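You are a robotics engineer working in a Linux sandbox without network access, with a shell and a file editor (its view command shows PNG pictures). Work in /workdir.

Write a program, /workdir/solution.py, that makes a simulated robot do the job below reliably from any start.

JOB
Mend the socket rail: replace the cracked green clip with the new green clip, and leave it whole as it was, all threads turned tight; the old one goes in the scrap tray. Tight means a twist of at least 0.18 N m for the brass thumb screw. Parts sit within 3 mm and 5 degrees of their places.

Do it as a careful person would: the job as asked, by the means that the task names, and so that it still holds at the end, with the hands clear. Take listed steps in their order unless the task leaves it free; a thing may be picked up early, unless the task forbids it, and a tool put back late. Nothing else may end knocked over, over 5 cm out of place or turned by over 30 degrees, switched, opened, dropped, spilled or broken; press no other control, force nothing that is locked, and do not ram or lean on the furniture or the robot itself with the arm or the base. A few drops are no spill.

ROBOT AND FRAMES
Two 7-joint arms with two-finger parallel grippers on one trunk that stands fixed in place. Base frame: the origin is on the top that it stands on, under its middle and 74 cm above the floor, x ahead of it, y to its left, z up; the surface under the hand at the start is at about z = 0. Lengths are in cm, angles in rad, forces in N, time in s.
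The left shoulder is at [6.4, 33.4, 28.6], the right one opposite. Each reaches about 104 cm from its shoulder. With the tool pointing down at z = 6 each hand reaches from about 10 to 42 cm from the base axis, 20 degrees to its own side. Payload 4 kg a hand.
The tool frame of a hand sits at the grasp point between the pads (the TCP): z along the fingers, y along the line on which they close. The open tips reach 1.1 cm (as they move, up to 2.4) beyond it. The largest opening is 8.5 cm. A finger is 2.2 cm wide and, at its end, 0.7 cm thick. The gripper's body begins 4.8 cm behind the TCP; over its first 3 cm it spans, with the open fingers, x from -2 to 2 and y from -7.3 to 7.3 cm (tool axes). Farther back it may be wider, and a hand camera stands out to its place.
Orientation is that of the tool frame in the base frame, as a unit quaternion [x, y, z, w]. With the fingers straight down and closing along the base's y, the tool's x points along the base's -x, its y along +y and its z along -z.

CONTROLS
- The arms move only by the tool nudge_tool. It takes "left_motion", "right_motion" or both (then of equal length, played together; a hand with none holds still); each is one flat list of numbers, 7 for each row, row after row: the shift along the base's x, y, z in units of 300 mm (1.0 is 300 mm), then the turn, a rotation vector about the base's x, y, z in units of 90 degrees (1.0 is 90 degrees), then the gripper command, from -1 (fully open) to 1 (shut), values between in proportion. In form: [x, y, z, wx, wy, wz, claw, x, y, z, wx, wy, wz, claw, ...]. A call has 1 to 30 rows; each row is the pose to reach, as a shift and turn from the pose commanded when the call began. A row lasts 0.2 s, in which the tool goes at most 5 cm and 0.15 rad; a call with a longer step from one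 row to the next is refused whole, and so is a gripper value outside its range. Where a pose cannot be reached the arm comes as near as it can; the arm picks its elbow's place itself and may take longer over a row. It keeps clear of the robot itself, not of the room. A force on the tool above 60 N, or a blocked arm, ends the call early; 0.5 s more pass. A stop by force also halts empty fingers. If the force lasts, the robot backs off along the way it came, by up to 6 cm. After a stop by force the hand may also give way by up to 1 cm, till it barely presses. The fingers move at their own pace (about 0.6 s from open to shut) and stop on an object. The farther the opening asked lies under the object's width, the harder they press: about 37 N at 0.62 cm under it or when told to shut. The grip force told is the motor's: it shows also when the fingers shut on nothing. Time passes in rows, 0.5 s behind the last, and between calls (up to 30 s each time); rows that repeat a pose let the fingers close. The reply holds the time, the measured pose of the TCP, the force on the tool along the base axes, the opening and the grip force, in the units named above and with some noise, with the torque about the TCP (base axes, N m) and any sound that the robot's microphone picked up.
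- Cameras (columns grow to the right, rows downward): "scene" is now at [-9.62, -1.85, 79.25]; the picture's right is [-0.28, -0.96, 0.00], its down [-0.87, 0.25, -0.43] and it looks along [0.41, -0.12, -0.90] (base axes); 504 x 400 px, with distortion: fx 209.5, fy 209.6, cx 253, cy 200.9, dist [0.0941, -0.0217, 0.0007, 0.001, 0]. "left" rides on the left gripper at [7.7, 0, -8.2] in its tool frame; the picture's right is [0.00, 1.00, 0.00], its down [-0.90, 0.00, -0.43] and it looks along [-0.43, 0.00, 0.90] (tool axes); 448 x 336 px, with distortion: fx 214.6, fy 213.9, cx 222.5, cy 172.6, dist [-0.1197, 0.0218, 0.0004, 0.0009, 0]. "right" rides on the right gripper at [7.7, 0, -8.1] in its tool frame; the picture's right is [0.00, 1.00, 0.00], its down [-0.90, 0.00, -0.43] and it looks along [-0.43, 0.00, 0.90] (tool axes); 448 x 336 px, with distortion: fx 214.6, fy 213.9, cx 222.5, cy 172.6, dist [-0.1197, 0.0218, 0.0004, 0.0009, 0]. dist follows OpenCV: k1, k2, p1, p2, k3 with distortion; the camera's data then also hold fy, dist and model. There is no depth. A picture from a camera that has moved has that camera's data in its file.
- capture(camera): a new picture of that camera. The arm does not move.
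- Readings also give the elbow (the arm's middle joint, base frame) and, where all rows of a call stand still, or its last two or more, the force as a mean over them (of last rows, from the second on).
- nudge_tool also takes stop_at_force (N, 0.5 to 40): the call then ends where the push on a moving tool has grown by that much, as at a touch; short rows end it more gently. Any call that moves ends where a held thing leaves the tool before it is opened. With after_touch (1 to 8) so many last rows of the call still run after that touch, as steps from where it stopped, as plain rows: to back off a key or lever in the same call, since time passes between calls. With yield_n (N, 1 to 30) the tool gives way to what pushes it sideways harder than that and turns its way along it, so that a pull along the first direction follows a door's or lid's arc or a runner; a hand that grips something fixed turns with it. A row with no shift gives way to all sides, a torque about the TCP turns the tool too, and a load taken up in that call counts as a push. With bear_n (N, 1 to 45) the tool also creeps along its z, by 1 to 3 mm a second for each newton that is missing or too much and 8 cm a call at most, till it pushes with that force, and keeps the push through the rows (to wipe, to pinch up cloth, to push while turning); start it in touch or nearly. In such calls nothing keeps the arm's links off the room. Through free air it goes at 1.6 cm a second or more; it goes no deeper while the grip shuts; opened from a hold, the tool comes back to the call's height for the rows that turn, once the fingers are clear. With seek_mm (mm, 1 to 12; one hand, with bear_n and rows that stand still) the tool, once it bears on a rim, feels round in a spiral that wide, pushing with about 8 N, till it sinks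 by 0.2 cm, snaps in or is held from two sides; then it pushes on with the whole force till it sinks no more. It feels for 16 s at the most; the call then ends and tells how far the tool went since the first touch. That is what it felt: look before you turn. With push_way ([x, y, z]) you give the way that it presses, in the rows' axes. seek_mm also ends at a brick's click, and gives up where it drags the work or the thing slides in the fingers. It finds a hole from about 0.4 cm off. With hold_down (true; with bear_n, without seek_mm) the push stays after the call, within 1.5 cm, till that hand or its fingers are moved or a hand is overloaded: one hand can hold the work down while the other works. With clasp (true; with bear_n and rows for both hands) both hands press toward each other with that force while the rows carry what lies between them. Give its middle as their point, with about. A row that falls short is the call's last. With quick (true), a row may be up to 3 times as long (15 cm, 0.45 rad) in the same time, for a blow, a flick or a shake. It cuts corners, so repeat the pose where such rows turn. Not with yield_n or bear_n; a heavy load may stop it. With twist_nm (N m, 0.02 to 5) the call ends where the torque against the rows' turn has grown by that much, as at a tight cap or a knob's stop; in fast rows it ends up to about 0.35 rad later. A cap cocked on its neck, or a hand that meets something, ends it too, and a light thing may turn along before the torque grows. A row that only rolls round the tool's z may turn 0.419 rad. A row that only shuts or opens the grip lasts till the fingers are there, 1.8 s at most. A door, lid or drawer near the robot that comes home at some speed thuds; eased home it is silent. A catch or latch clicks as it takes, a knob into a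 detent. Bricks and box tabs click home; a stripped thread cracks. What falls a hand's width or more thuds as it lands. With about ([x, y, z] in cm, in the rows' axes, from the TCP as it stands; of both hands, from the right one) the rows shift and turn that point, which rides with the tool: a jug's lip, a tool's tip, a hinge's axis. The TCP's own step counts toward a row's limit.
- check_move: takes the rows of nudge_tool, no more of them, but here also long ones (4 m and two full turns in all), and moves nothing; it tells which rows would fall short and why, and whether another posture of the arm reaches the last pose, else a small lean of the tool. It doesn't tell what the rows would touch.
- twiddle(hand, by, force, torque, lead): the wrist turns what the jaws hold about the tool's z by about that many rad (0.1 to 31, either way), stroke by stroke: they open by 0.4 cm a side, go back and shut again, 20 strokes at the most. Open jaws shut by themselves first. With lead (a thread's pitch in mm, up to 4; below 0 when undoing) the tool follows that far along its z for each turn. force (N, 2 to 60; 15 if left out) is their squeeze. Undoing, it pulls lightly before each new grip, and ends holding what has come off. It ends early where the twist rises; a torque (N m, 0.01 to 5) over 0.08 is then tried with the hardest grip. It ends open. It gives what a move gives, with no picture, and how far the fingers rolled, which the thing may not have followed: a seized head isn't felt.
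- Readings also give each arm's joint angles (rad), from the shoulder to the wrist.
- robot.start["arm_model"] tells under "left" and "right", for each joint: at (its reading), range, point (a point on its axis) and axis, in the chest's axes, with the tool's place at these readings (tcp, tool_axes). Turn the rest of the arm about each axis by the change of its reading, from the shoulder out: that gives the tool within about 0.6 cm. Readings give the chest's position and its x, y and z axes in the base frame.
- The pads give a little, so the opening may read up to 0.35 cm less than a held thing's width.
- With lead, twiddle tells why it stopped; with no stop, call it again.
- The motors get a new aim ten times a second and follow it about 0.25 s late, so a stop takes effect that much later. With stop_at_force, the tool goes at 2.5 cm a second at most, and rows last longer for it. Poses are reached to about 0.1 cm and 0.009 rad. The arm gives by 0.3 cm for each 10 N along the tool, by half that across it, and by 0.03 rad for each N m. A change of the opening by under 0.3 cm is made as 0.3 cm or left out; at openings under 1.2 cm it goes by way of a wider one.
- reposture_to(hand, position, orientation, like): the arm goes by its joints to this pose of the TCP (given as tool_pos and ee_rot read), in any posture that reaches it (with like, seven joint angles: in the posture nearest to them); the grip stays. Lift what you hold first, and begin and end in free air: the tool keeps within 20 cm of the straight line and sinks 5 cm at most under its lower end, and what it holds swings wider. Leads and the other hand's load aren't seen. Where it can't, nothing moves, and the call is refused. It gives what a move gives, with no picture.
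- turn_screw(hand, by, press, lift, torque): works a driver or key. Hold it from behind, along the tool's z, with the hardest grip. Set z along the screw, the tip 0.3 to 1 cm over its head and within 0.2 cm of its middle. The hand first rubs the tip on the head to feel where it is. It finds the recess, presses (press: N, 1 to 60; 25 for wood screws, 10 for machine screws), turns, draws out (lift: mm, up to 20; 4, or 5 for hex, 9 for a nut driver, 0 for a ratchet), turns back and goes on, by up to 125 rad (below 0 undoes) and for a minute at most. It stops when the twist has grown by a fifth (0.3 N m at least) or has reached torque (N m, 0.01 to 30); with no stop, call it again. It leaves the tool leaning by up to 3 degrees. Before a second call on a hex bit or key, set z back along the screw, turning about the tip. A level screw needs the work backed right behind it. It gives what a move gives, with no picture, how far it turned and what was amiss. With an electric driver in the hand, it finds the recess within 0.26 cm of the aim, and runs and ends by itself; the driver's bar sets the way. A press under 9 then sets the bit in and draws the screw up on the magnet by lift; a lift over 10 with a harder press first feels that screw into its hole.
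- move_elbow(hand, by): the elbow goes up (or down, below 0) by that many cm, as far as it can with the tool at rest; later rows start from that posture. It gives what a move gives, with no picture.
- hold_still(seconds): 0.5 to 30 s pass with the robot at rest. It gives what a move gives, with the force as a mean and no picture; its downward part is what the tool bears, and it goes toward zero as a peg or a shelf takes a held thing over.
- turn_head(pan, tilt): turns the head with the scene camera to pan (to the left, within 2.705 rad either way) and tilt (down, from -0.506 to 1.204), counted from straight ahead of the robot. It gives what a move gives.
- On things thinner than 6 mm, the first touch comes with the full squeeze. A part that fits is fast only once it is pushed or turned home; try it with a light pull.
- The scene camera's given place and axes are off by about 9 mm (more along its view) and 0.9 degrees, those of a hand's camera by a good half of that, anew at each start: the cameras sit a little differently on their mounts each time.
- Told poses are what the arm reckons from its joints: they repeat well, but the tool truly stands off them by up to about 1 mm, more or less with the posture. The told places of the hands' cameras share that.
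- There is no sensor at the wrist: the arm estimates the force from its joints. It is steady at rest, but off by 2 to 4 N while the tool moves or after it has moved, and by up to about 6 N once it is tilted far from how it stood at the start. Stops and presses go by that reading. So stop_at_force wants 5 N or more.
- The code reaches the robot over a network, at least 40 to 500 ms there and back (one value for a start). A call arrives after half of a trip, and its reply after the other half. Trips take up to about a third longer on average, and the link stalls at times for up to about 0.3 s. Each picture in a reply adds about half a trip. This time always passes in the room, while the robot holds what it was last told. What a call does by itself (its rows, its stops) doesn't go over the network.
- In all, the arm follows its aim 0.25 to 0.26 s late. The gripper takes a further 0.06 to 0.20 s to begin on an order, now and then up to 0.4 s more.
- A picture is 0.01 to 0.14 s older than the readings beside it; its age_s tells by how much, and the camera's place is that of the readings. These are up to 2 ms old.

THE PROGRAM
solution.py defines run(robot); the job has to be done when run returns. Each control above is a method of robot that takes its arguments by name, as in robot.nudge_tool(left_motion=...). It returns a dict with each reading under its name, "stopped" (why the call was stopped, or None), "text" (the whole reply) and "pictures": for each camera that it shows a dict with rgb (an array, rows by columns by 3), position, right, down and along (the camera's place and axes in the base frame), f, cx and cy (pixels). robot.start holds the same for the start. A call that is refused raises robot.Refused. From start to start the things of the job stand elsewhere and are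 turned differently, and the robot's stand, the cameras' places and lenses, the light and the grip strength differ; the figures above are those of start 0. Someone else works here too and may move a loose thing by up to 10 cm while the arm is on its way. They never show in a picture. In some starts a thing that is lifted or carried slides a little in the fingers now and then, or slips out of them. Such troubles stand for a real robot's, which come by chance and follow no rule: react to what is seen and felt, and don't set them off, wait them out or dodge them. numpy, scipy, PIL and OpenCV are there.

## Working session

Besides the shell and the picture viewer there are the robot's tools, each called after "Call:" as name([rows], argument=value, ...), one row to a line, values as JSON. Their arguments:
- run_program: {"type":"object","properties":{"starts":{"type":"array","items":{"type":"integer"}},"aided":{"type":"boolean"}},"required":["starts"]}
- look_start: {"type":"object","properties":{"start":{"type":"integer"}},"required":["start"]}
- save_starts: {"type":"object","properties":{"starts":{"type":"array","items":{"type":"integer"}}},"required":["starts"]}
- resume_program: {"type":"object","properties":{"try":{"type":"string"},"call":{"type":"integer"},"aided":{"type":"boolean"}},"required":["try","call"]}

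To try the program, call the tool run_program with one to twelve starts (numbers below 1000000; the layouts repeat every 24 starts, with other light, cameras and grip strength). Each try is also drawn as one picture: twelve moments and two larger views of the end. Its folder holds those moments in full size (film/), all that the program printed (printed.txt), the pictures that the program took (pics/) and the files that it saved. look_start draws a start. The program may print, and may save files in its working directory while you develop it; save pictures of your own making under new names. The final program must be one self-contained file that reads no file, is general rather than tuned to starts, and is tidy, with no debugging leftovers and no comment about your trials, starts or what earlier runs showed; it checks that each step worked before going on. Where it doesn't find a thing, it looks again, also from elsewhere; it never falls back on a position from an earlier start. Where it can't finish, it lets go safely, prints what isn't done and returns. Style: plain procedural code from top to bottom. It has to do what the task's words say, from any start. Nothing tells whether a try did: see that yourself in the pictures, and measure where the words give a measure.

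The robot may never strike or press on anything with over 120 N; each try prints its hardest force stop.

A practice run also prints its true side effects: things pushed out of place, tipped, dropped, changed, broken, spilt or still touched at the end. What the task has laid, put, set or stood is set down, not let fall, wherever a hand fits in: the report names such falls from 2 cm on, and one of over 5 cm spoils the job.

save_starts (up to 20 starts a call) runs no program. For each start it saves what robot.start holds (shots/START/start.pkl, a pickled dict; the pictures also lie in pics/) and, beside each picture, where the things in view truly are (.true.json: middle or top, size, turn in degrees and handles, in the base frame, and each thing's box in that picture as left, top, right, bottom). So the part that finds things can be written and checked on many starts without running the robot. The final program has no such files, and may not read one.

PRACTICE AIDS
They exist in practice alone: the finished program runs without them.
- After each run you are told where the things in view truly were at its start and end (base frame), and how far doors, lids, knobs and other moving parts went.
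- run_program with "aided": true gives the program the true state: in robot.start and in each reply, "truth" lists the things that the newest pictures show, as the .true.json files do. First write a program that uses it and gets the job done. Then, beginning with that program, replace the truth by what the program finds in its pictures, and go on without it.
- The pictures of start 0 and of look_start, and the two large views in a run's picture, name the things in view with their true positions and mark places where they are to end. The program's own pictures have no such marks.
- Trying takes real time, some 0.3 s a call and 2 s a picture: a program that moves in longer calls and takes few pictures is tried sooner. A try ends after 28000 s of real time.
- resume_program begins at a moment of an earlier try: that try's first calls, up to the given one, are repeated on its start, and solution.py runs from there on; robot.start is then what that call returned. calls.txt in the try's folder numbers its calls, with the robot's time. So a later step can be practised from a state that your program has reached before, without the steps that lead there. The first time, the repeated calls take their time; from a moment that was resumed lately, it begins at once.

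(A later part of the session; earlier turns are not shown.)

View /workdir/pics/sheet0.png

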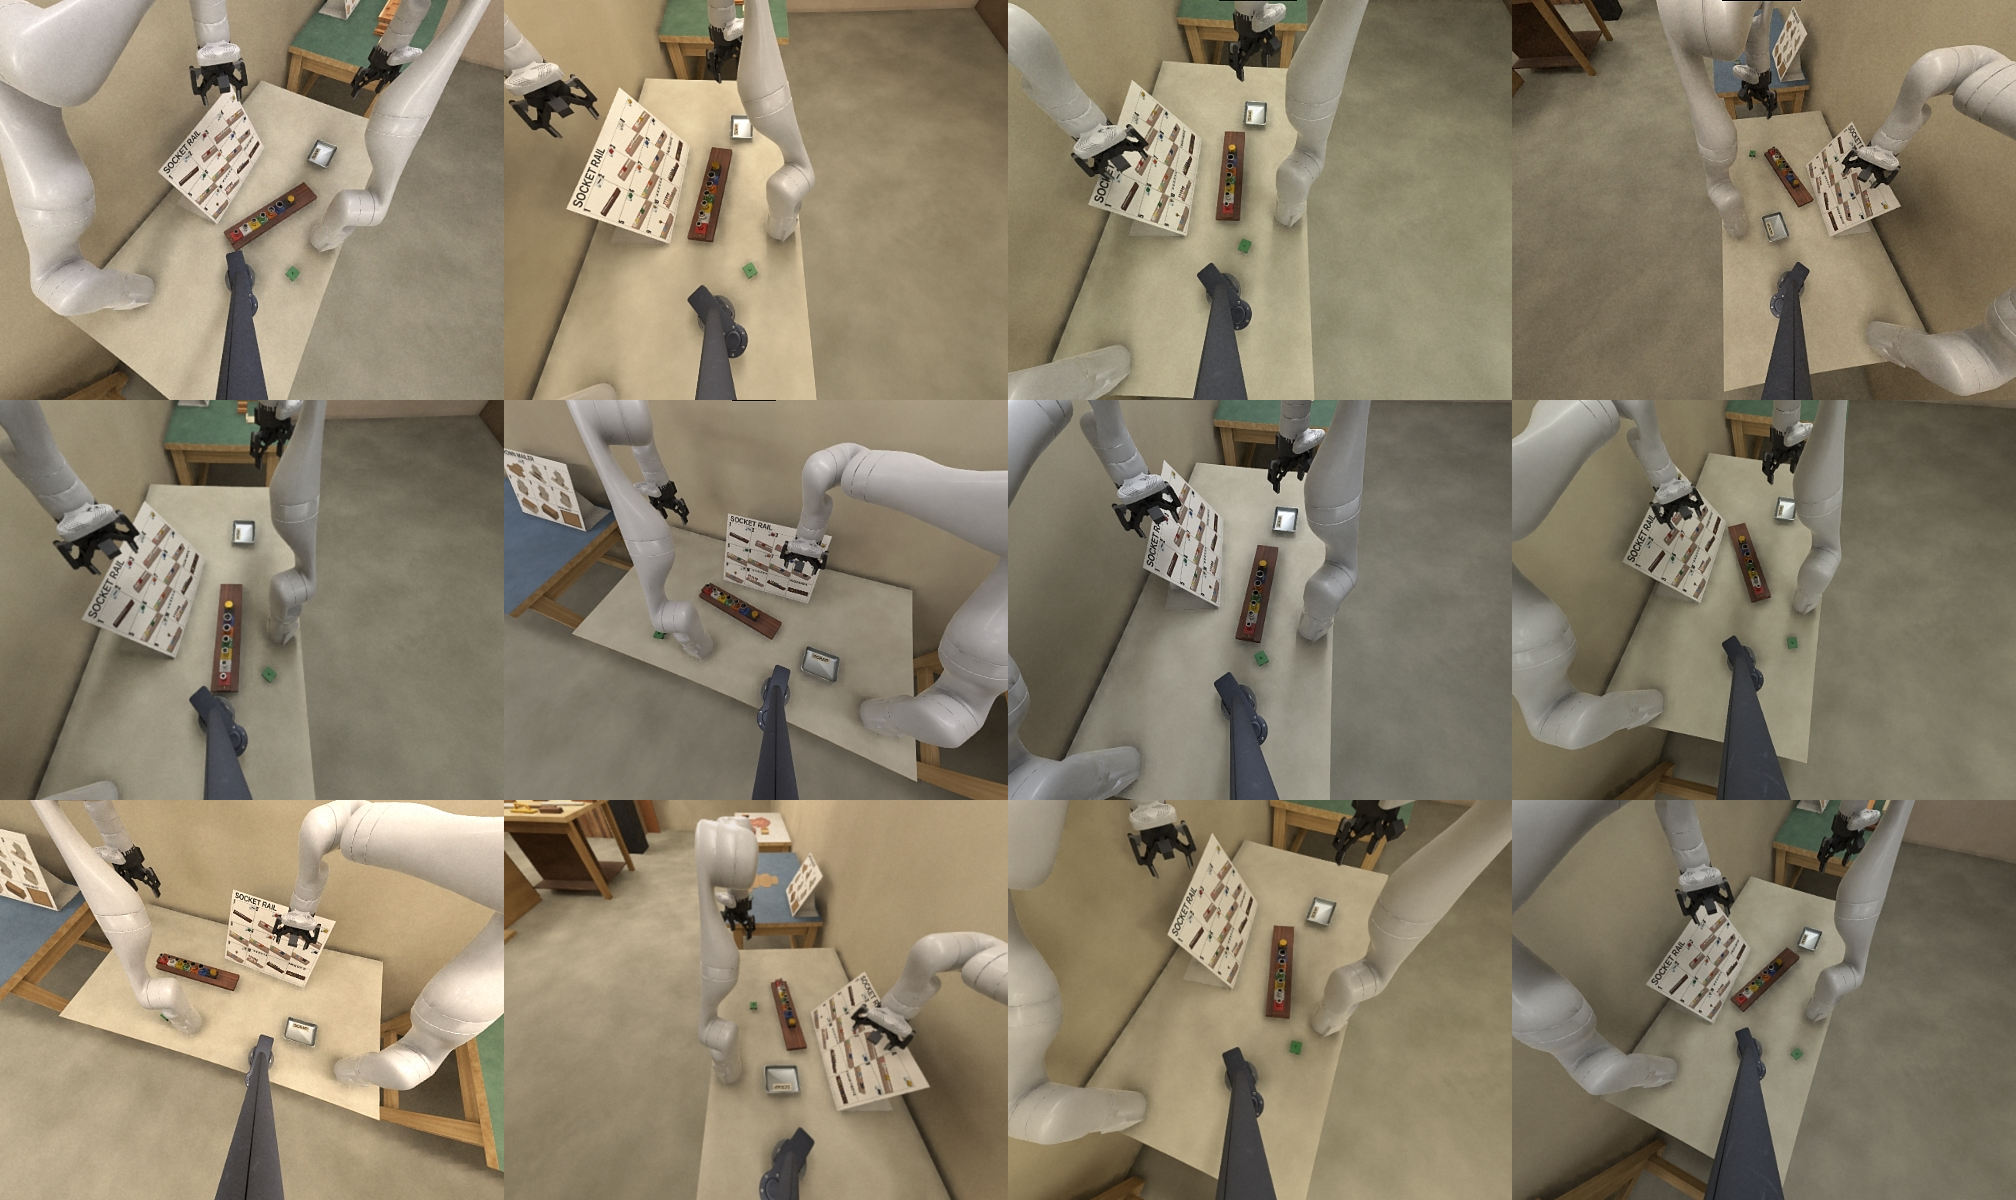

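View /workdir/pics/sheet1.png

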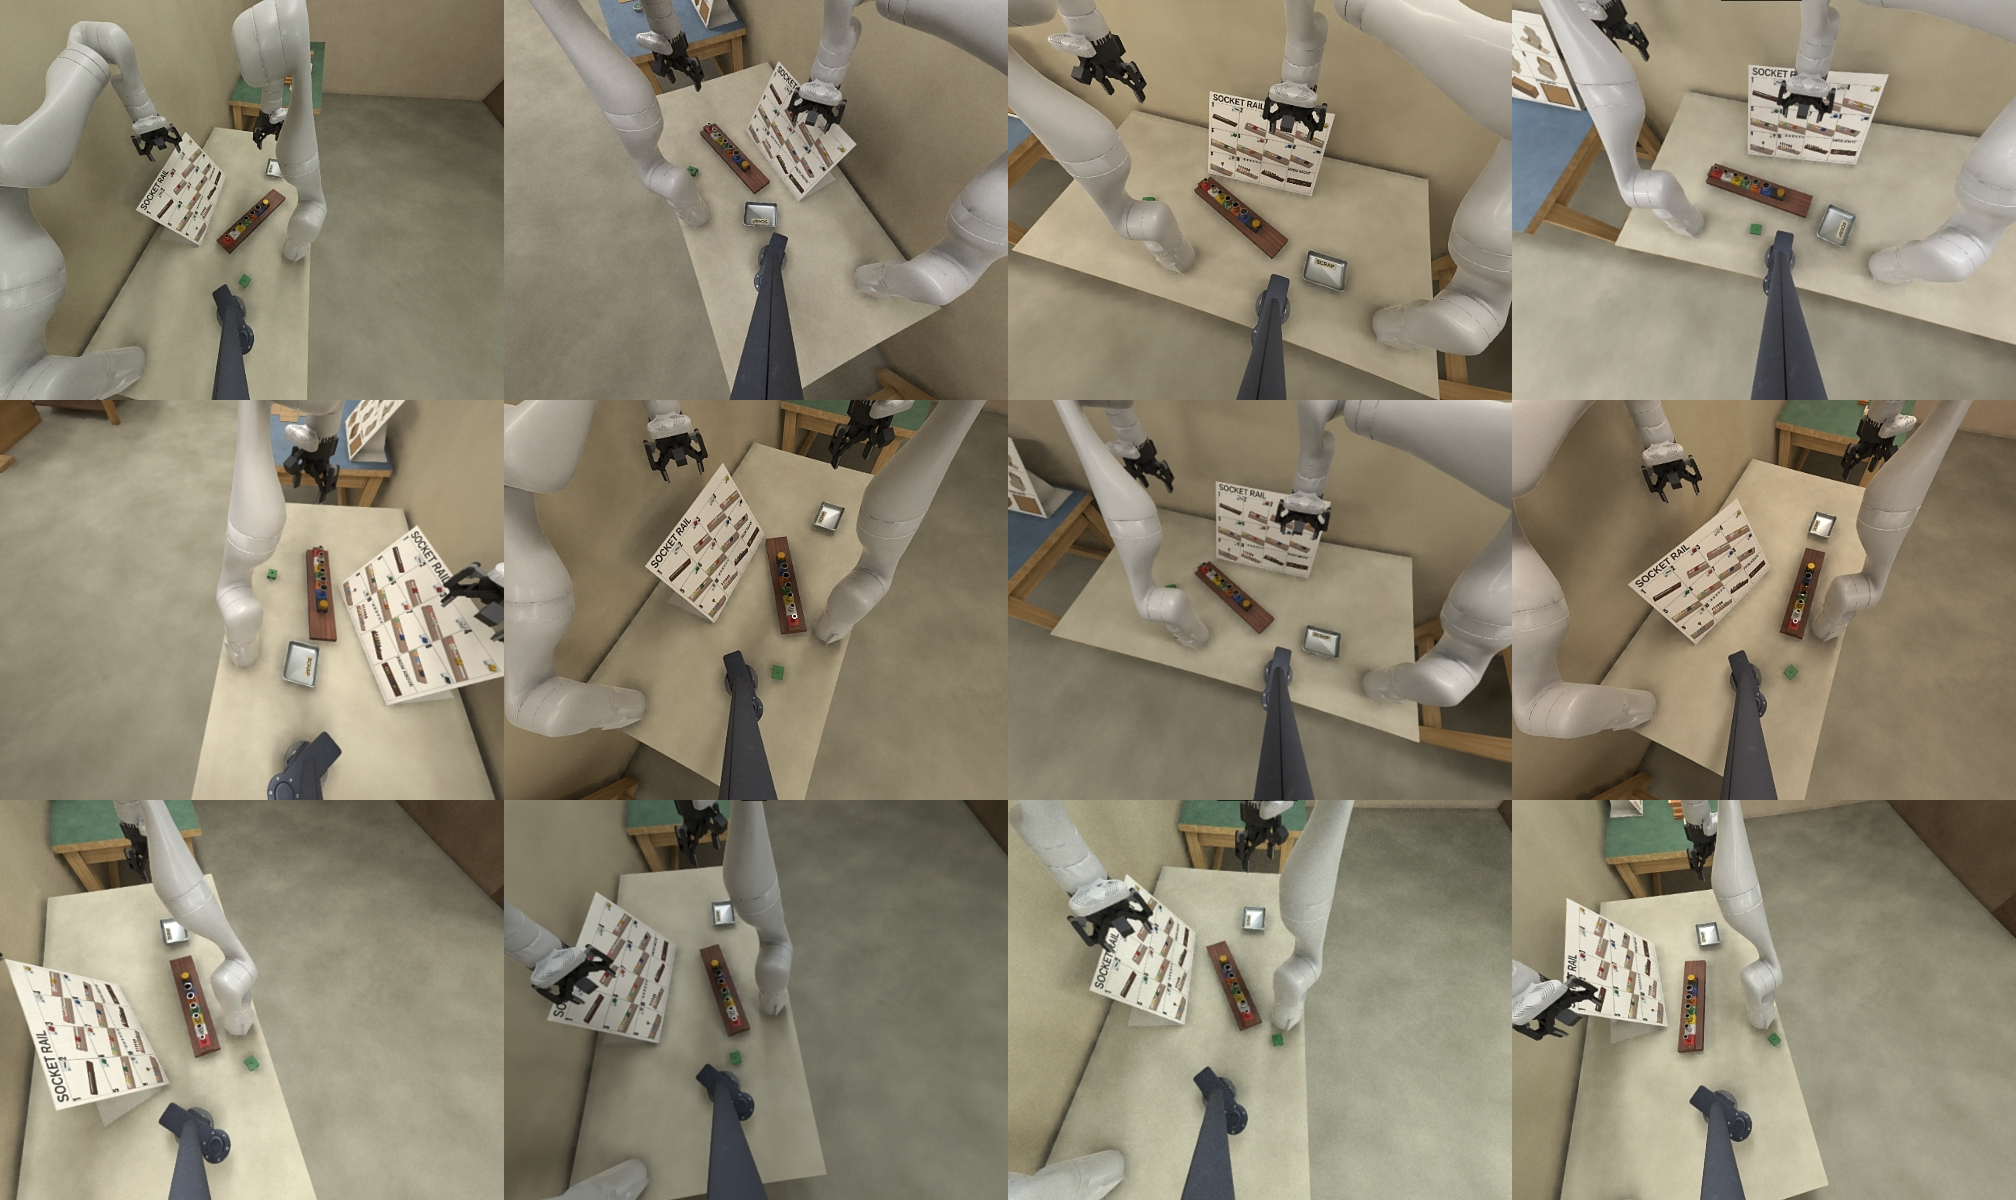

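Call:
look_start(start=9)

```text
t: 0.0
left_tool_pos: [41.63, 61.08, 32.9]
left_ee_rot: [0.0, 1.0, 0.0, -0.001]
left_ft_force: [0.0, 0.0, 0.1]
left_wrist_torque: [-0.02, 0.02, 0.0]
left_gripper_width: 8.53
left_grip_force: 0.0
left_joint angles: [-0.379, 0.354, 0.429, 1.375, -0.145, 1.443, -2.337]
left_elbow: [19.58, 39.11, 67.91]
right_tool_pos: [37.63, 1.0, 25.81]
right_ee_rot: [-0.001, 1.0, 0.0, 0.0]
right_ft_force: [-0.4, -0.1, -0.5]
right_wrist_torque: [0.04, -0.04, -0.02]
right_gripper_width: 8.53
right_grip_force: 0.0
right_joint angles: [0.819, 0.41, -0.002, 1.499, 0.002, 1.234, 2.323]
right_elbow: [17.9, -21.1, 67.22]
chest position: [-0.01, -0.01, 28.57]
chest axes: [[1.0, 0.0004, 0.0], [-0.0004, 1.0, 0.0], [0.0, 0.0, 1.0]]
head pan, tilt: [0.742, 0.897]
pictures: runs/003_start9/pics/000_scene.png, runs/003_start9/pics/000_right.png, runs/003_start9/pics/000_left.png
```

```bash
cd /workdir; mkdir -p dev; cat > dev/lib.py <<'E'
import numpy as np, cv2, pickle, os
from scipy.spatial.transform import Rotation as Rot

def K_of(p):
    return np.array([[p['f'],0,p['cx']],[0,p.get('fy',p['f']),p['cy']],[0,0,1.]]), np.array(p.get('dist',np.zeros(5)),float)
def axes_of(p):
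    return np.array([p['right'],p['down'],p['along']],float)
def project(p,P):
    K,d=K_of(p); Q=(np.atleast_2d(P)-np.array(p['position']))@axes_of(p).T
    return cv2.projectPoints(Q.reshape(-1,1,3),np.zeros(3),np.zeros(3),K,d)[0].reshape(-1,2)
def rays(p,px):
    K,d=K_of(p); n=cv2.undistortPointsIter(np.array(px,float).reshape(-1,1,2),K,d,None,None,(3,50,1e-9)).reshape(-1,2)
    return np.c_[n,np.ones(len(n))]@axes_of(p)
def on_plane(p,px,z):
    r=rays(p,px); o=np.array(p['position']); return o+r*((z-o[2])/r[:,2])[:,None]
def down(yaw):
    # tool x along base direction yaw
    c,s=np.cos(yaw),np.sin(yaw)
    x=np.array([c,s,0]);z=np.array([0,0,-1.]);return np.c_[x,np.cross(z,x),z]
class Arm:
    def __init__(s,robot,hand):
        s.r=robot;s.h=hand;s.last=robot.start;s.sync();s.g=1-2*min(8.5,s.last[hand+'_gripper_width'])/8.5
        if s.last[hand+'_grip_force']>5: s.g=1
    def sync(s):
        s.p=np.array(s.last[s.h+'_tool_pos'],float);s.R=Rot.from_quat(s.last[s.h+'_ee_rot']).as_matrix()
    def pos(s): return np.array(s.last[s.h+'_tool_pos'],float)
    def rot(s): return Rot.from_quat(s.last[s.h+'_ee_rot']).as_matrix()
    def f(s): return np.array(s.last[s.h+'_ft_force'],float)
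    def rows(s,p,R,g,step=4.5,astep=0.14):
        d=p-s.p;w=Rot.from_matrix(R@s.R.T).as_rotvec()
        n=int(max(1,np.ceil(np.linalg.norm(d)/step),np.ceil(np.linalg.norm(w)/astep)))
        return d,w,n
    def go(s,p=None,R=None,w=None,step=4.5,astep=0.14,hold=0,**kw):
        p=s.p.copy() if p is None else np.array(p,float);R=s.R.copy() if R is None else R
        if w is not None: s.g=float(np.clip(1-2*w/8.5,-1,1))
        while True:
            d,v,n=s.rows(p,R,s.g,step,astep)
            m=min(n,30-hold)
            rows=[]
            for k in list(range(1,m+1))+([m]*hold if m==n else []):
                rows+=list(d*k/n/30)+list(v*k/n/(np.pi/2))+[s.g]
            s.last=s.r.nudge_tool(**{s.h+'_motion':[float(x) for x in rows]},**kw)
            if s.last['stopped'] or 'bear_n' in kw or 'yield_n' in kw:
                s.sync();return s.last
            s.p=s.p+d*m/n;s.R=Rot.from_rotvec(v*m/n).as_matrix()@s.R
            if m==n:return s.last
    def check(s,p,R):
        d=np.array(p)-s.p;v=Rot.from_matrix(R@s.R.T).as_rotvec()
        return s.r.check_move(**{s.h+'_motion':[float(x) for x in list(d/30)+list(v/(np.pi/2))+[s.g]]})
    def say(s,tag):
        l=s.last;h=s.h
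        print(tag,'t',l['t'],'p',l[h+'_tool_pos'],'f',l[h+'_ft_force'],'tq',l[h+'_wrist_torque'],'w',l[h+'_gripper_width'],'gf',l[h+'_grip_force'],'stop',l['stopped'], extra(l))
    def shot(s,name):
        r=s.r.capture(camera=s.h);p=dict(r['pictures'][s.h]);p['truth']=r.get('truth');p['tcp']=r.get(s.h+'_tool_pos');p['q']=r.get(s.h+'_ee_rot');p['w']=r.get(s.h+'_gripper_width')
        pickle.dump(p,open(name+'.pkl','wb'));return r
def extra(l):
    return [x for x in l['text'].split('\n') if not x.startswith(('left_','right_','t:','chest','head','truth'))]
def look_pose(cam,target,up):
    # tool pose such that the camera stands at cam and looks at target
    a=np.array(target,float)-cam;a/=np.linalg.norm(a);d=-np.array(up,float);d-=a*(d@a);d/=np.linalg.norm(d);r=np.cross(d,a)
    C=np.c_[r,d,a];Ct=np.c_[[0,1,0],[-0.9023,0,-0.4312],[-0.4312,0,0.9023]]
    R=C@np.linalg.inv(Ct);R=Rot.from_matrix(R).as_matrix();return cam-R@np.array([7.7,0,-8.15]),R
def things(r):
    t=r['truth']
    if isinstance(t,dict): t=t.get('things',t)
    return {x['name']:x for x in t}
E
cat > mk.sh <<'E'
#!/bin/bash
cat dev/lib.py "$@" > solution.py
E
chmod +x mk.sh
python3 - <<'E'
import sys;sys.path.insert(0,'dev')
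from lib import *
d=pickle.load(open('shots/15/start.pkl','rb'));p=d['pictures']['scene']
print(on_plane(p,[[1750-1512,153],[1856-1512,165]],0))
for z in (20,24,28):print(on_plane(p,[[1750-1512,66],[1888-1512,74]],z))
print(project(p,[[6,33,0],[6,-33,0],[0,0,0]]))
E
```

```text
[[ 39.57741157  19.07935734   0.        ]
 [ 43.33132303 -22.48436916   0.        ]]
[[ 61.0776859   23.26055962  20.        ]
 [ 66.91379733 -23.09670047  20.        ]]
[[ 56.24685961  21.77453552  24.        ]
 [ 61.68642873 -21.43291923  24.        ]]
[[ 51.41603332  20.28851143  28.        ]
 [ 56.45906014 -19.76913798  28.        ]]
[[175.85914965 224.229117  ]
 [368.25079129 269.38398145]
 [263.91278309 262.86204196]]
```

```bash
cd /workdir; cat > dev/e1.py <<'E'
def run(robot):
    print(os.getcwd(), os.listdir('.'))
    print(robot.start['truth'])
    T=things(robot.start);b=T['socket rail board'];a=np.radians(b['yaw']);u=np.array([np.cos(a),np.sin(a),0]);v=np.array([-u[1],u[0],0]);Z=np.array([0,0,1.]);c=np.array(b['centre'][:2]+[0.])
    L=Arm(robot,'left');R=Arm(robot,'right')
    R.go([33,-40,35]);R.say('r')
    L.go([30,45,38])
    n=np.array([-0.9,-0.08,0.42])
    for i,(y,z) in enumerate([(10,19),(-8,19),(-8,8),(10,8)]):
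        tg=np.array([41.5+z*0.47-0.09*y,y,z])
        cam=tg+np.array([-0.75,-0.07,0.66])*19
        p,Q=look_pose(cam,tg,[-0.0,0,-1])
        print(p,L.check(p,Q)['text'])
        L.go(p,Q);L.say('card');L.shot(f'card{i}')
    L.go([25,15,25],down(np.pi))
    for i,(s,h) in enumerate([(0,20),(8,9.5),(-4,9.5),(-14,9.5),(14,9)]):
        L.go(c+u*s+Z*h+v*3,down(a-np.pi/2));L.say('rail');L.shot(f'side{i}')
    for i,(s,h) in enumerate([(9,9.5),(-2,9.5),(-10,9.5)]):
        L.go(c+u*s+Z*h,down(a));L.say('rail');L.shot(f'end{i}')
    L.go(c+Z*20,down(np.pi))
    g=np.array(T['green clip']['centre'])
    for i,yaw in enumerate([np.radians(95),np.radians(45),np.radians(5)]):
        print(L.check(g+Z*12,down(yaw))['text'])
    L.go(c+Z*20,down(np.radians(95)))
    L.go(g+Z*15);L.say('clip');L.go(g+Z*3);L.say('clip');L.shot('clip0')
E
./mk.sh dev/e1.py
```

```text
(no output)
```

Call:
run_program(starts=[15], aided=true)

```text
start 15: the program ran to its end; ended at 48 s after 39 calls; force stops 0; side effects: none; picture: runs/004_start15/film.png
truly, at the start (base frame, cm): socket rail board middle [23.3, 12.4, 1.9], turned -98.0 degrees; red clip middle [25.5, 28.4, 3.6], turned -98.0 degrees; red-banded socket middle [25.5, 28.4, 5.6], turned -98.0 degrees; white clip middle [25.0, 24.6, 3.6], turned -98.0 degrees; white-banded socket middle [25.0, 24.6, 5.6], turned -98.0 degrees; yellow clip middle [24.5, 20.8, 3.6], turned -98.0 degrees; yellow-banded socket middle [24.5, 20.8, 5.6], turned -98.0 degrees; green clip middle [8.5, 10.0, 1.4], turned -85.0 degrees; green-banded socket middle [23.9, 17.1, 5.6], turned -98.0 degrees; orange clip middle [23.4, 13.3, 3.6], turned -98.0 degrees; orange-banded socket middle [23.4, 13.3, 5.6], turned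 -98.0 degrees; blue clip middle [22.9, 9.5, 3.6], turned -98.0 degrees; blue-banded socket middle [22.9, 9.5, 5.6], turned -98.0 degrees; end stop middle [22.2, 5.1, 3.0], turned -98.0 degrees; brass thumb screw middle [22.1, 4.0, 3.8], turned -98.0 degrees; cracked green clip middle [23.9, 17.1, 3.6], turned -98.0 degrees
truly, at the end (base frame, cm): socket rail board middle [23.3, 12.4, 1.9], turned -98.0 degrees; red clip middle [25.5, 28.4, 3.6], turned -98.0 degrees; red-banded socket middle [25.5, 28.4, 5.6], turned -98.0 degrees; green clip middle [8.5, 10.0, 1.4], turned -85.0 degrees; orange clip middle [23.4, 13.3, 3.6], turned -98.0 degrees; blue clip middle [22.9, 9.5, 3.6], turned -98.0 degrees; blue-banded socket middle [22.9, 9.5, 5.6], turned -98.0 degrees; end stop middle [22.2, 5.1, 3.0], turned -98.0 degrees; brass thumb screw middle [22.1, 4.0, 3.8], turned -98.0 degrees; scrap tray top [15.8, -16.7, 0.4], turned 167.0 degrees; scrap tray middle [15.8, -16.7, 1.3], turned 167.0 degrees; socket rail leaflet middle [49.4, 0.3, 13.3], turned -85.0 degrees
 can: row 4 (row 4: joint 6, 7 at its end (1 is at the shoulder); short by 2.0 cm and 0.0 rad)', "left joints allow a turn about the tool's z of: [6.109, 0.0]"]
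[41.9759852  -8.37370805 16.08828203] every row is in reach
card t 15.5 p [41.52, -2.78, 16.11] f [1.4, 1.7, 0.6] tq [-0.31, 0.27, -0.12] w 8.51 gf 0.2 stop None ["left joints allow a turn about the tool's z of: [3.84, 0.0]"]
[40.3559852   9.62629195 16.08828203] every row is in reach
card t 17.8 p [39.81, 15.36, 16.06] f [2.2, 1.8, -0.9] tq [-0.25, 0.45, -0.02] w 8.51 gf 0.1 stop None ["left joints allow a turn about the tool's z of: [6.283, -0.698]"]
rail t 21.0 p [25.73, 17.63, 19.98] f [-0.2, 2.1, 2.9] tq [-0.27, -0.06, 0.12] w 8.51 gf 0.1 stop None ["left joints allow a turn about the tool's z of: [6.283, -1.047]"]
rail t 23.5 p [24.66, 9.71, 9.49] f [0.3, 1.6, 2.2] tq [-0.25, 0.07, -0.02] w 8.51 gf 0.1 stop None ["left joints allow a turn about the tool's z of: [6.283, 0.0]"]
rail t 25.1 p [26.25, 21.57, 9.51] f [1.3, 2.2, 1.0] tq [-0.34, 0.14, 0.01] w 8.51 gf 0.1 stop None ["left joints allow a turn about the tool's z of: [6.283, -1.396]"]
rail t 27.0 p [27.61, 31.51, 9.47] f [2.7, 0.8, -0.5] tq [-0.17, 0.21, -0.03] w 8.51 gf 0.1 stop None ["left joints allow a turn about the tool's z of: [5.934, -1.92]"]
rail t 30.4 p [23.75, 3.7, 8.98] f [1.8, 1.5, 0.0] tq [-0.32, 0.28, 0.02] w 8.51 gf 0.1 stop None ["left joints allow a turn about the tool's z of: [6.283, 0.0]"]
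rail t 31.9 p [23.6, 4.13, 9.02] f [0.6, 0.4, -1.8] tq [-0.14, 0.1, 0.21] w 8.51 gf 0.0 stop None ["left hand out of reach, approached as far as the arm can: row 2 (row 2: the arm would meet the robot's body; short by 0.5 cm and 0.14 rad)", "left joints allow a turn about the tool's z of: [6.283, 0.0]"]
rail t 33.7 p [25.09, 15.03, 9.06] f [0.0, 2.4, -1.2] tq [-0.36, -0.01, 0.0] w 8.51 gf 0.1 stop None ["left joints allow a turn about the tool's z of: [6.283, -0.873]"]
rail t 35.1 p [26.29, 23.0, 9.02] f [1.2, 0.8, -0.4] tq [-0.17, 0.08, 0.05] w 8.51 gf 0.0 stop None ["left joints allow a turn about the tool's z of: [6.283, -1.396]"]
every row is in reach
every row is in reach
every row is in reach
clip t 44.1 p [10.07, 10.64, 15.96] f [1.0, 2.2, 0.0] tq [-0.35, 0.16, -0.02] w 8.51 gf 0.1 stop None ["left joints allow a turn about the tool's z of: [4.538, -2.967]"]
clip t 47.1 p [10.16, 10.54, 3.96] f [0.6, 1.5, -0.1] tq [-0.35, 0.09, 0.02] w 8.51 gf 0.1 stop None ["left joints allow a turn about the tool's z of: [3.316, -1.92]"]
```

```bash
cd /workdir; ls -R runs/004_start15 | head -80; head -c 5000 runs/004_start15/printed.txt; cat runs/004_start15/calls.txt | head -20
```

```text
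runs/004_start15:
calls.txt
card0.pkl
card1.pkl
card2.pkl
card3.pkl
clip0.pkl
end0.pkl
end1.pkl
end2.pkl
film
film.png
pics
printed.txt
side0.pkl
side1.pkl
side2.pkl
side3.pkl
side4.pkl
solution.py

runs/004_start15/film:
00_0s.png
01_6s.png
02_11s.png
03_11s.png
04_16s.png
05_21s.png
06_27s.png
07_32s.png
08_38s.png
09_38s.png
10_44s.png
11_48s.png

runs/004_start15/pics:
000_left.json
000_left.png
000_right.json
000_right.png
000_scene.json
000_scene.png
006_left.json
006_left.png
010_left.json
010_left.png
013_left.json
013_left.png
017_left.json
017_left.png
020_left.json
020_left.png
023_left.json
023_left.png
025_left.json
025_left.png
028_left.json
028_left.png
030_left.json
030_left.png
032_left.json
032_left.png
035_left.json
035_left.png
037_left.json
037_left.png
047_left.json
047_left.png
/workdir/runs/004_start15 ['.link', 'solution.py', 'printed.txt', 'pics']
[{'name': 'socket rail board', 'centre': [23.3, 12.4, 1.9], 'size': [39.0, 8.4, 3.8], 'yaw': -98.0, 'tilt': 0, 'foot_top_z': [0.0, 3.8]}, {'name': 'red clip', 'centre': [25.5, 28.4, 3.6], 'size': [3.8, 3.4, 2.8], 'yaw': -98.0, 'tilt': 0, 'foot_top_z': [2.2, 5.0]}, {'name': 'red-banded socket', 'centre': [25.5, 28.4, 5.6], 'size': [1.8, 1.8, 3.6], 'yaw': -98.0, 'tilt': 0, 'foot_top_z': [3.8, 7.4]}, {'name': 'white clip', 'centre': [25.0, 24.6, 3.6], 'size': [3.8, 3.4, 2.8], 'yaw': -98.0, 'tilt': 0, 'foot_top_z': [2.2, 5.0]}, {'name': 'white-banded socket', 'centre': [25.0, 24.6, 5.6], 'size': [1.9, 1.9, 3.6], 'yaw': -98.0, 'tilt': 0, 'foot_top_z': [3.8, 7.4]}, {'name': 'yellow clip', 'centre': [24.5, 20.8, 3.6], 'size': [3.8, 3.4, 2.8], 'yaw': -98.0, 'tilt': 0, 'foot_top_z': [2.2, 5.0]}, {'name': 'yellow-banded socket', 'centre': [24.5, 20.8, 5.6], 'size': [2.0, 2.0, 3.6], 'yaw': -98.0, 'tilt': 0, 'foot_top_z':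 [3.8, 7.4]}, {'name': 'green clip', 'centre': [8.5, 10.0, 1.4], 'size': [3.8, 3.4, 2.8], 'yaw': -85.0, 'tilt': 0, 'foot_top_z': [0.0, 2.8]}, {'name': 'green-banded socket', 'centre': [23.9, 17.1, 5.6], 'size': [2.2, 2.2, 3.6], 'yaw': -98.0, 'tilt': 0, 'foot_top_z': [3.8, 7.4]}, {'name': 'orange clip', 'centre': [23.4, 13.3, 3.6], 'size': [3.8, 3.4, 2.8], 'yaw': -98.0, 'tilt': 0, 'foot_top_z': [2.2, 5.0]}, {'name': 'orange-banded socket', 'centre': [23.4, 13.3, 5.6], 'size': [2.5, 2.5, 3.6], 'yaw': -98.0, 'tilt': 0, 'foot_top_z': [3.8, 7.4]}, {'name': 'blue clip', 'centre': [22.9, 9.5, 3.6], 'size': [3.8, 3.4, 2.8], 'yaw': -98.0, 'tilt': 0, 'foot_top_z': [2.2, 5.0]}, {'name': 'blue-banded socket', 'centre': [22.9, 9.5, 5.6], 'size': [2.7, 2.7, 3.6], 'yaw': -98.0, 'tilt': 0, 'foot_top_z': [3.8, 7.4]}, {'name': 'end stop', 'centre': [22.2, 5.1, 3.0], 'size': [5.0, 3.4, 1.6], 'yaw': -98.0, 'tilt': 0, 'foot_top_z': [2.2, 3.8]}, {'name': 'brass thumb screw', 'centre': [22.1, 4.0, 3.8], 'size': [2.6, 2.6, 4.4], 'yaw': -98.0, 'tilt': 0, 'foot_top_z': [1.6, 6.0]}, {'name': 'cracked green clip', 'centre': [23.9, 17.1, 3.6], 'size': [3.8, 3.4, 2.8], 'yaw': -98.0, 'tilt': 0, 'foot_top_z': [2.2, 5.0]}]
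r t 3.6 p [33.03, -40.03, 34.97] f [-0.6, 1.1, 0.7] tq [0.01, 0.04, 0.16] w 8.51 gf 0.0 stop None ["right joints allow a turn about the tool's z of: [6.283, -1.047]"]
[45.5259852   9.62629195 27.08828203] every row is in reach
card t 10.4 p [45.54, 9.52, 27.12] f [2.0, 2.4, -0.3] tq [-0.43, 0.29, -0.16] w 8.51 gf 0.0 stop None ["left joints allow a turn about the tool's z of: [6.283, -0.349]"]
[47.1459852  -8.37370805 27.08828203] left hand would fall short: row 1 (row 1: joint 6, 7 at its end (1 is at the shoulder); short by 5.6 cm and 0.0 rad; another posture of the arm reaches the last pose)
card t 13.7 p [46.63, -2.75, 27.1] f [2.0, 1.7, -0.3] tq [-0.33, 0.36, -0.07] w 8.51 gf 0.2 stop None ['left hand out of reach, approached as far as the arm can: row 4 (row 4: joint 6, 7 at its end (1 is at the shoulder); short by 2.0 cm and 0.0 rad)', "left joints allow a turn about the tool's z of: [6.109, 0.0]"]
[41.9759852  -8.37370805 16.08828203] every row is in reach
card t 15.5 p [41.52, -2.78, 16.11] f [1.4, 1.7, 0.6] tq [-0.31, 0.27, -0.12] w 8.51 gf 0.2 stop None ["left joints allow a turn about the tool's z of: [3.84, 0.0]"]
[40.3559852   9.62629195 16.08828203] every row is in reach
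card t 17.8 p [39.81, 15.36, 16.06] f [2.2, 1.8, -0.9] tq [-0.25, 0.45, -0.02] w 8.51 gf 0.1 stop None ["left joints allow a turn about the tool's z of: [6.283, -0.698]"]
rail t 21.0 p [25.73, 17.63, 19.98] f [-0.2, 2.1, 2.9] tq [-0.27, -0.06, 0.12] w 8.51 gf 0.1 stop None ["left joints allow a turn about the tool's z of: [6.283, -1.047]"]
rail t 23.5 p [24.66, 9.71, 9.49] f [0.3, 1.6, 2.2] tq [-0.25, 0.07, -0.02] w 8.51 gf 0.1 stop None ["left joints allow a turn about the tool's z of: [6.283, 0.0]"]
rail t 25.1 p [26.25, 21.57, 9.51] f [1.3, 2.2, 1.0] tq [-0.34, 0.14, 0.01] w 8.51 gf 0.1 stop None ["left joints allow a turn about the tool's z of: [6.283, -1.396]"]
rail t 27.0 p [27.61, 31.51, 9.47] f [2.7, 0.8, -0.5] tq [-0.17, 0.21, -0.03] w 8.51 gf 0.1 stop None ["left joints allow a turn about the tool's z of: [5.934, -1.92]"]
rail t 30.4 p [23.75, 3.7, 8.98] f [1.8, 1.5, 0.0] tq [-0.32, 0.28, 0.02] w 8.51 gf 0.1 stop None ["left joints allow a turn about the tool's z of: [6.283, 0.0]"]
rail t 31.9 p [23.6, 4.13, 9.02] f [0.6, 0.4, -1.8] tq [-0.14, 0.1, 0.21] w 8.51 gf 0.0 stop None ["left hand out of reach, approached as far as the arm can: row 2 (row 2: the arm would meet the robot's body; short by 0.5 cm and 0.14 rad)", "left joints allow a turn about the tool's z of: [6.283, 0.0]"]
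rail t 33.7 p [25.09, 15.03, 9.06] f [0.0, 2.4, -1.2] tq [-0.36, -0.01, 0.0] w 8.51 gf 0.1 stop None ["left joints allow a turn about the tool's z of: [6.283, -0.873]"]
rail t 35.1 p [26.29, 23.0, 9.02] f [1.2, 0.8, -0.4] tq [-0.17, 0.08, 0.05] w 8.51 gf 0.0 stop None ["left 1 3.6 s nudge_tool
2 5.8 s nudge_tool
3 6.1 s check_move
4 10.4 s nudge_tool
5 10.6 s capture
6 10.9 s check_move
7 13.7 s nudge_tool
8 13.9 s capture
9 14.2 s check_move
10 15.5 s nudge_tool
11 15.7 s capture
12 16.1 s check_move
13 17.8 s nudge_tool
14 18.0 s capture
15 19.8 s nudge_tool
16 21.0 s nudge_tool
17 21.2 s capture
18 23.5 s nudge_tool
19 23.7 s capture
20 25.1 s nudge_tool
```

View /workdir/runs/004_start15/film.png

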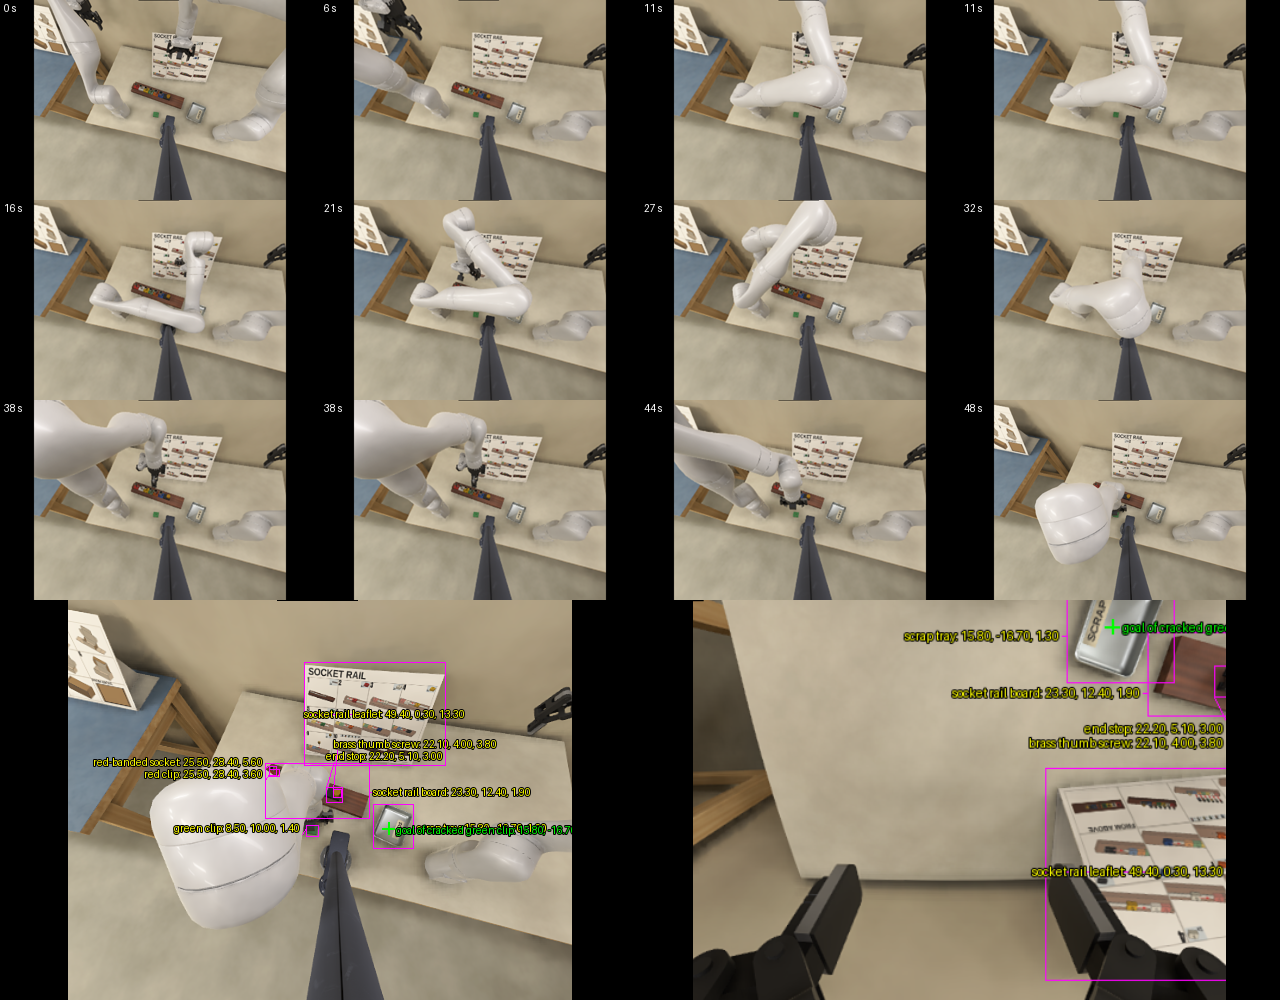

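```bash
cd /workdir; cat > dev/sheet.py <<'E'
import sys,pickle,numpy as np,cv2
from PIL import Image
def load(f):
    if f.endswith('.pkl'): return pickle.load(open(f,'rb'))['rgb']
    return np.array(Image.open(f).convert('RGB'))
out=sys.argv[1];sc=float(sys.argv[2]);cols=int(sys.argv[3]);fs=sys.argv[4:]
ims=[cv2.resize(np.ascontiguousarray(load(f)).astype(np.uint8),None,fx=sc,fy=sc,interpolation=cv2.INTER_CUBIC) for f in fs]
h=max(i.shape[0] for i in ims);w=max(i.shape[1] for i in ims)
W=np.zeros((h*((len(ims)+cols-1)//cols),w*cols,3),np.uint8)
for k,i in enumerate(ims):
    cv2.putText(i,'/'.join(fs[k].split('/')[1:])[-40:],(2,12),0,0.4,(255,0,255),1)
    W[h*(k//cols):h*(k//cols)+i.shape[0],w*(k%cols):w*(k%cols)+i.shape[1]]=i
Image.fromarray(W).save(out)
E
r=runs/004_start15; python3 dev/sheet.py pics/a.png 2 2 $r/card?.pkl; python3 -c "
from PIL import Image
Image.open('pics/a.png').rotate(180).save('pics/a.png')"; python3 dev/sheet.py pics/b.png 2 2 $r/side[1-4].pkl;  python3 dev/sheet.py pics/c.png 2 2 $r/end?.pkl $r/clip0.pkl
```

```text
(no output)
```

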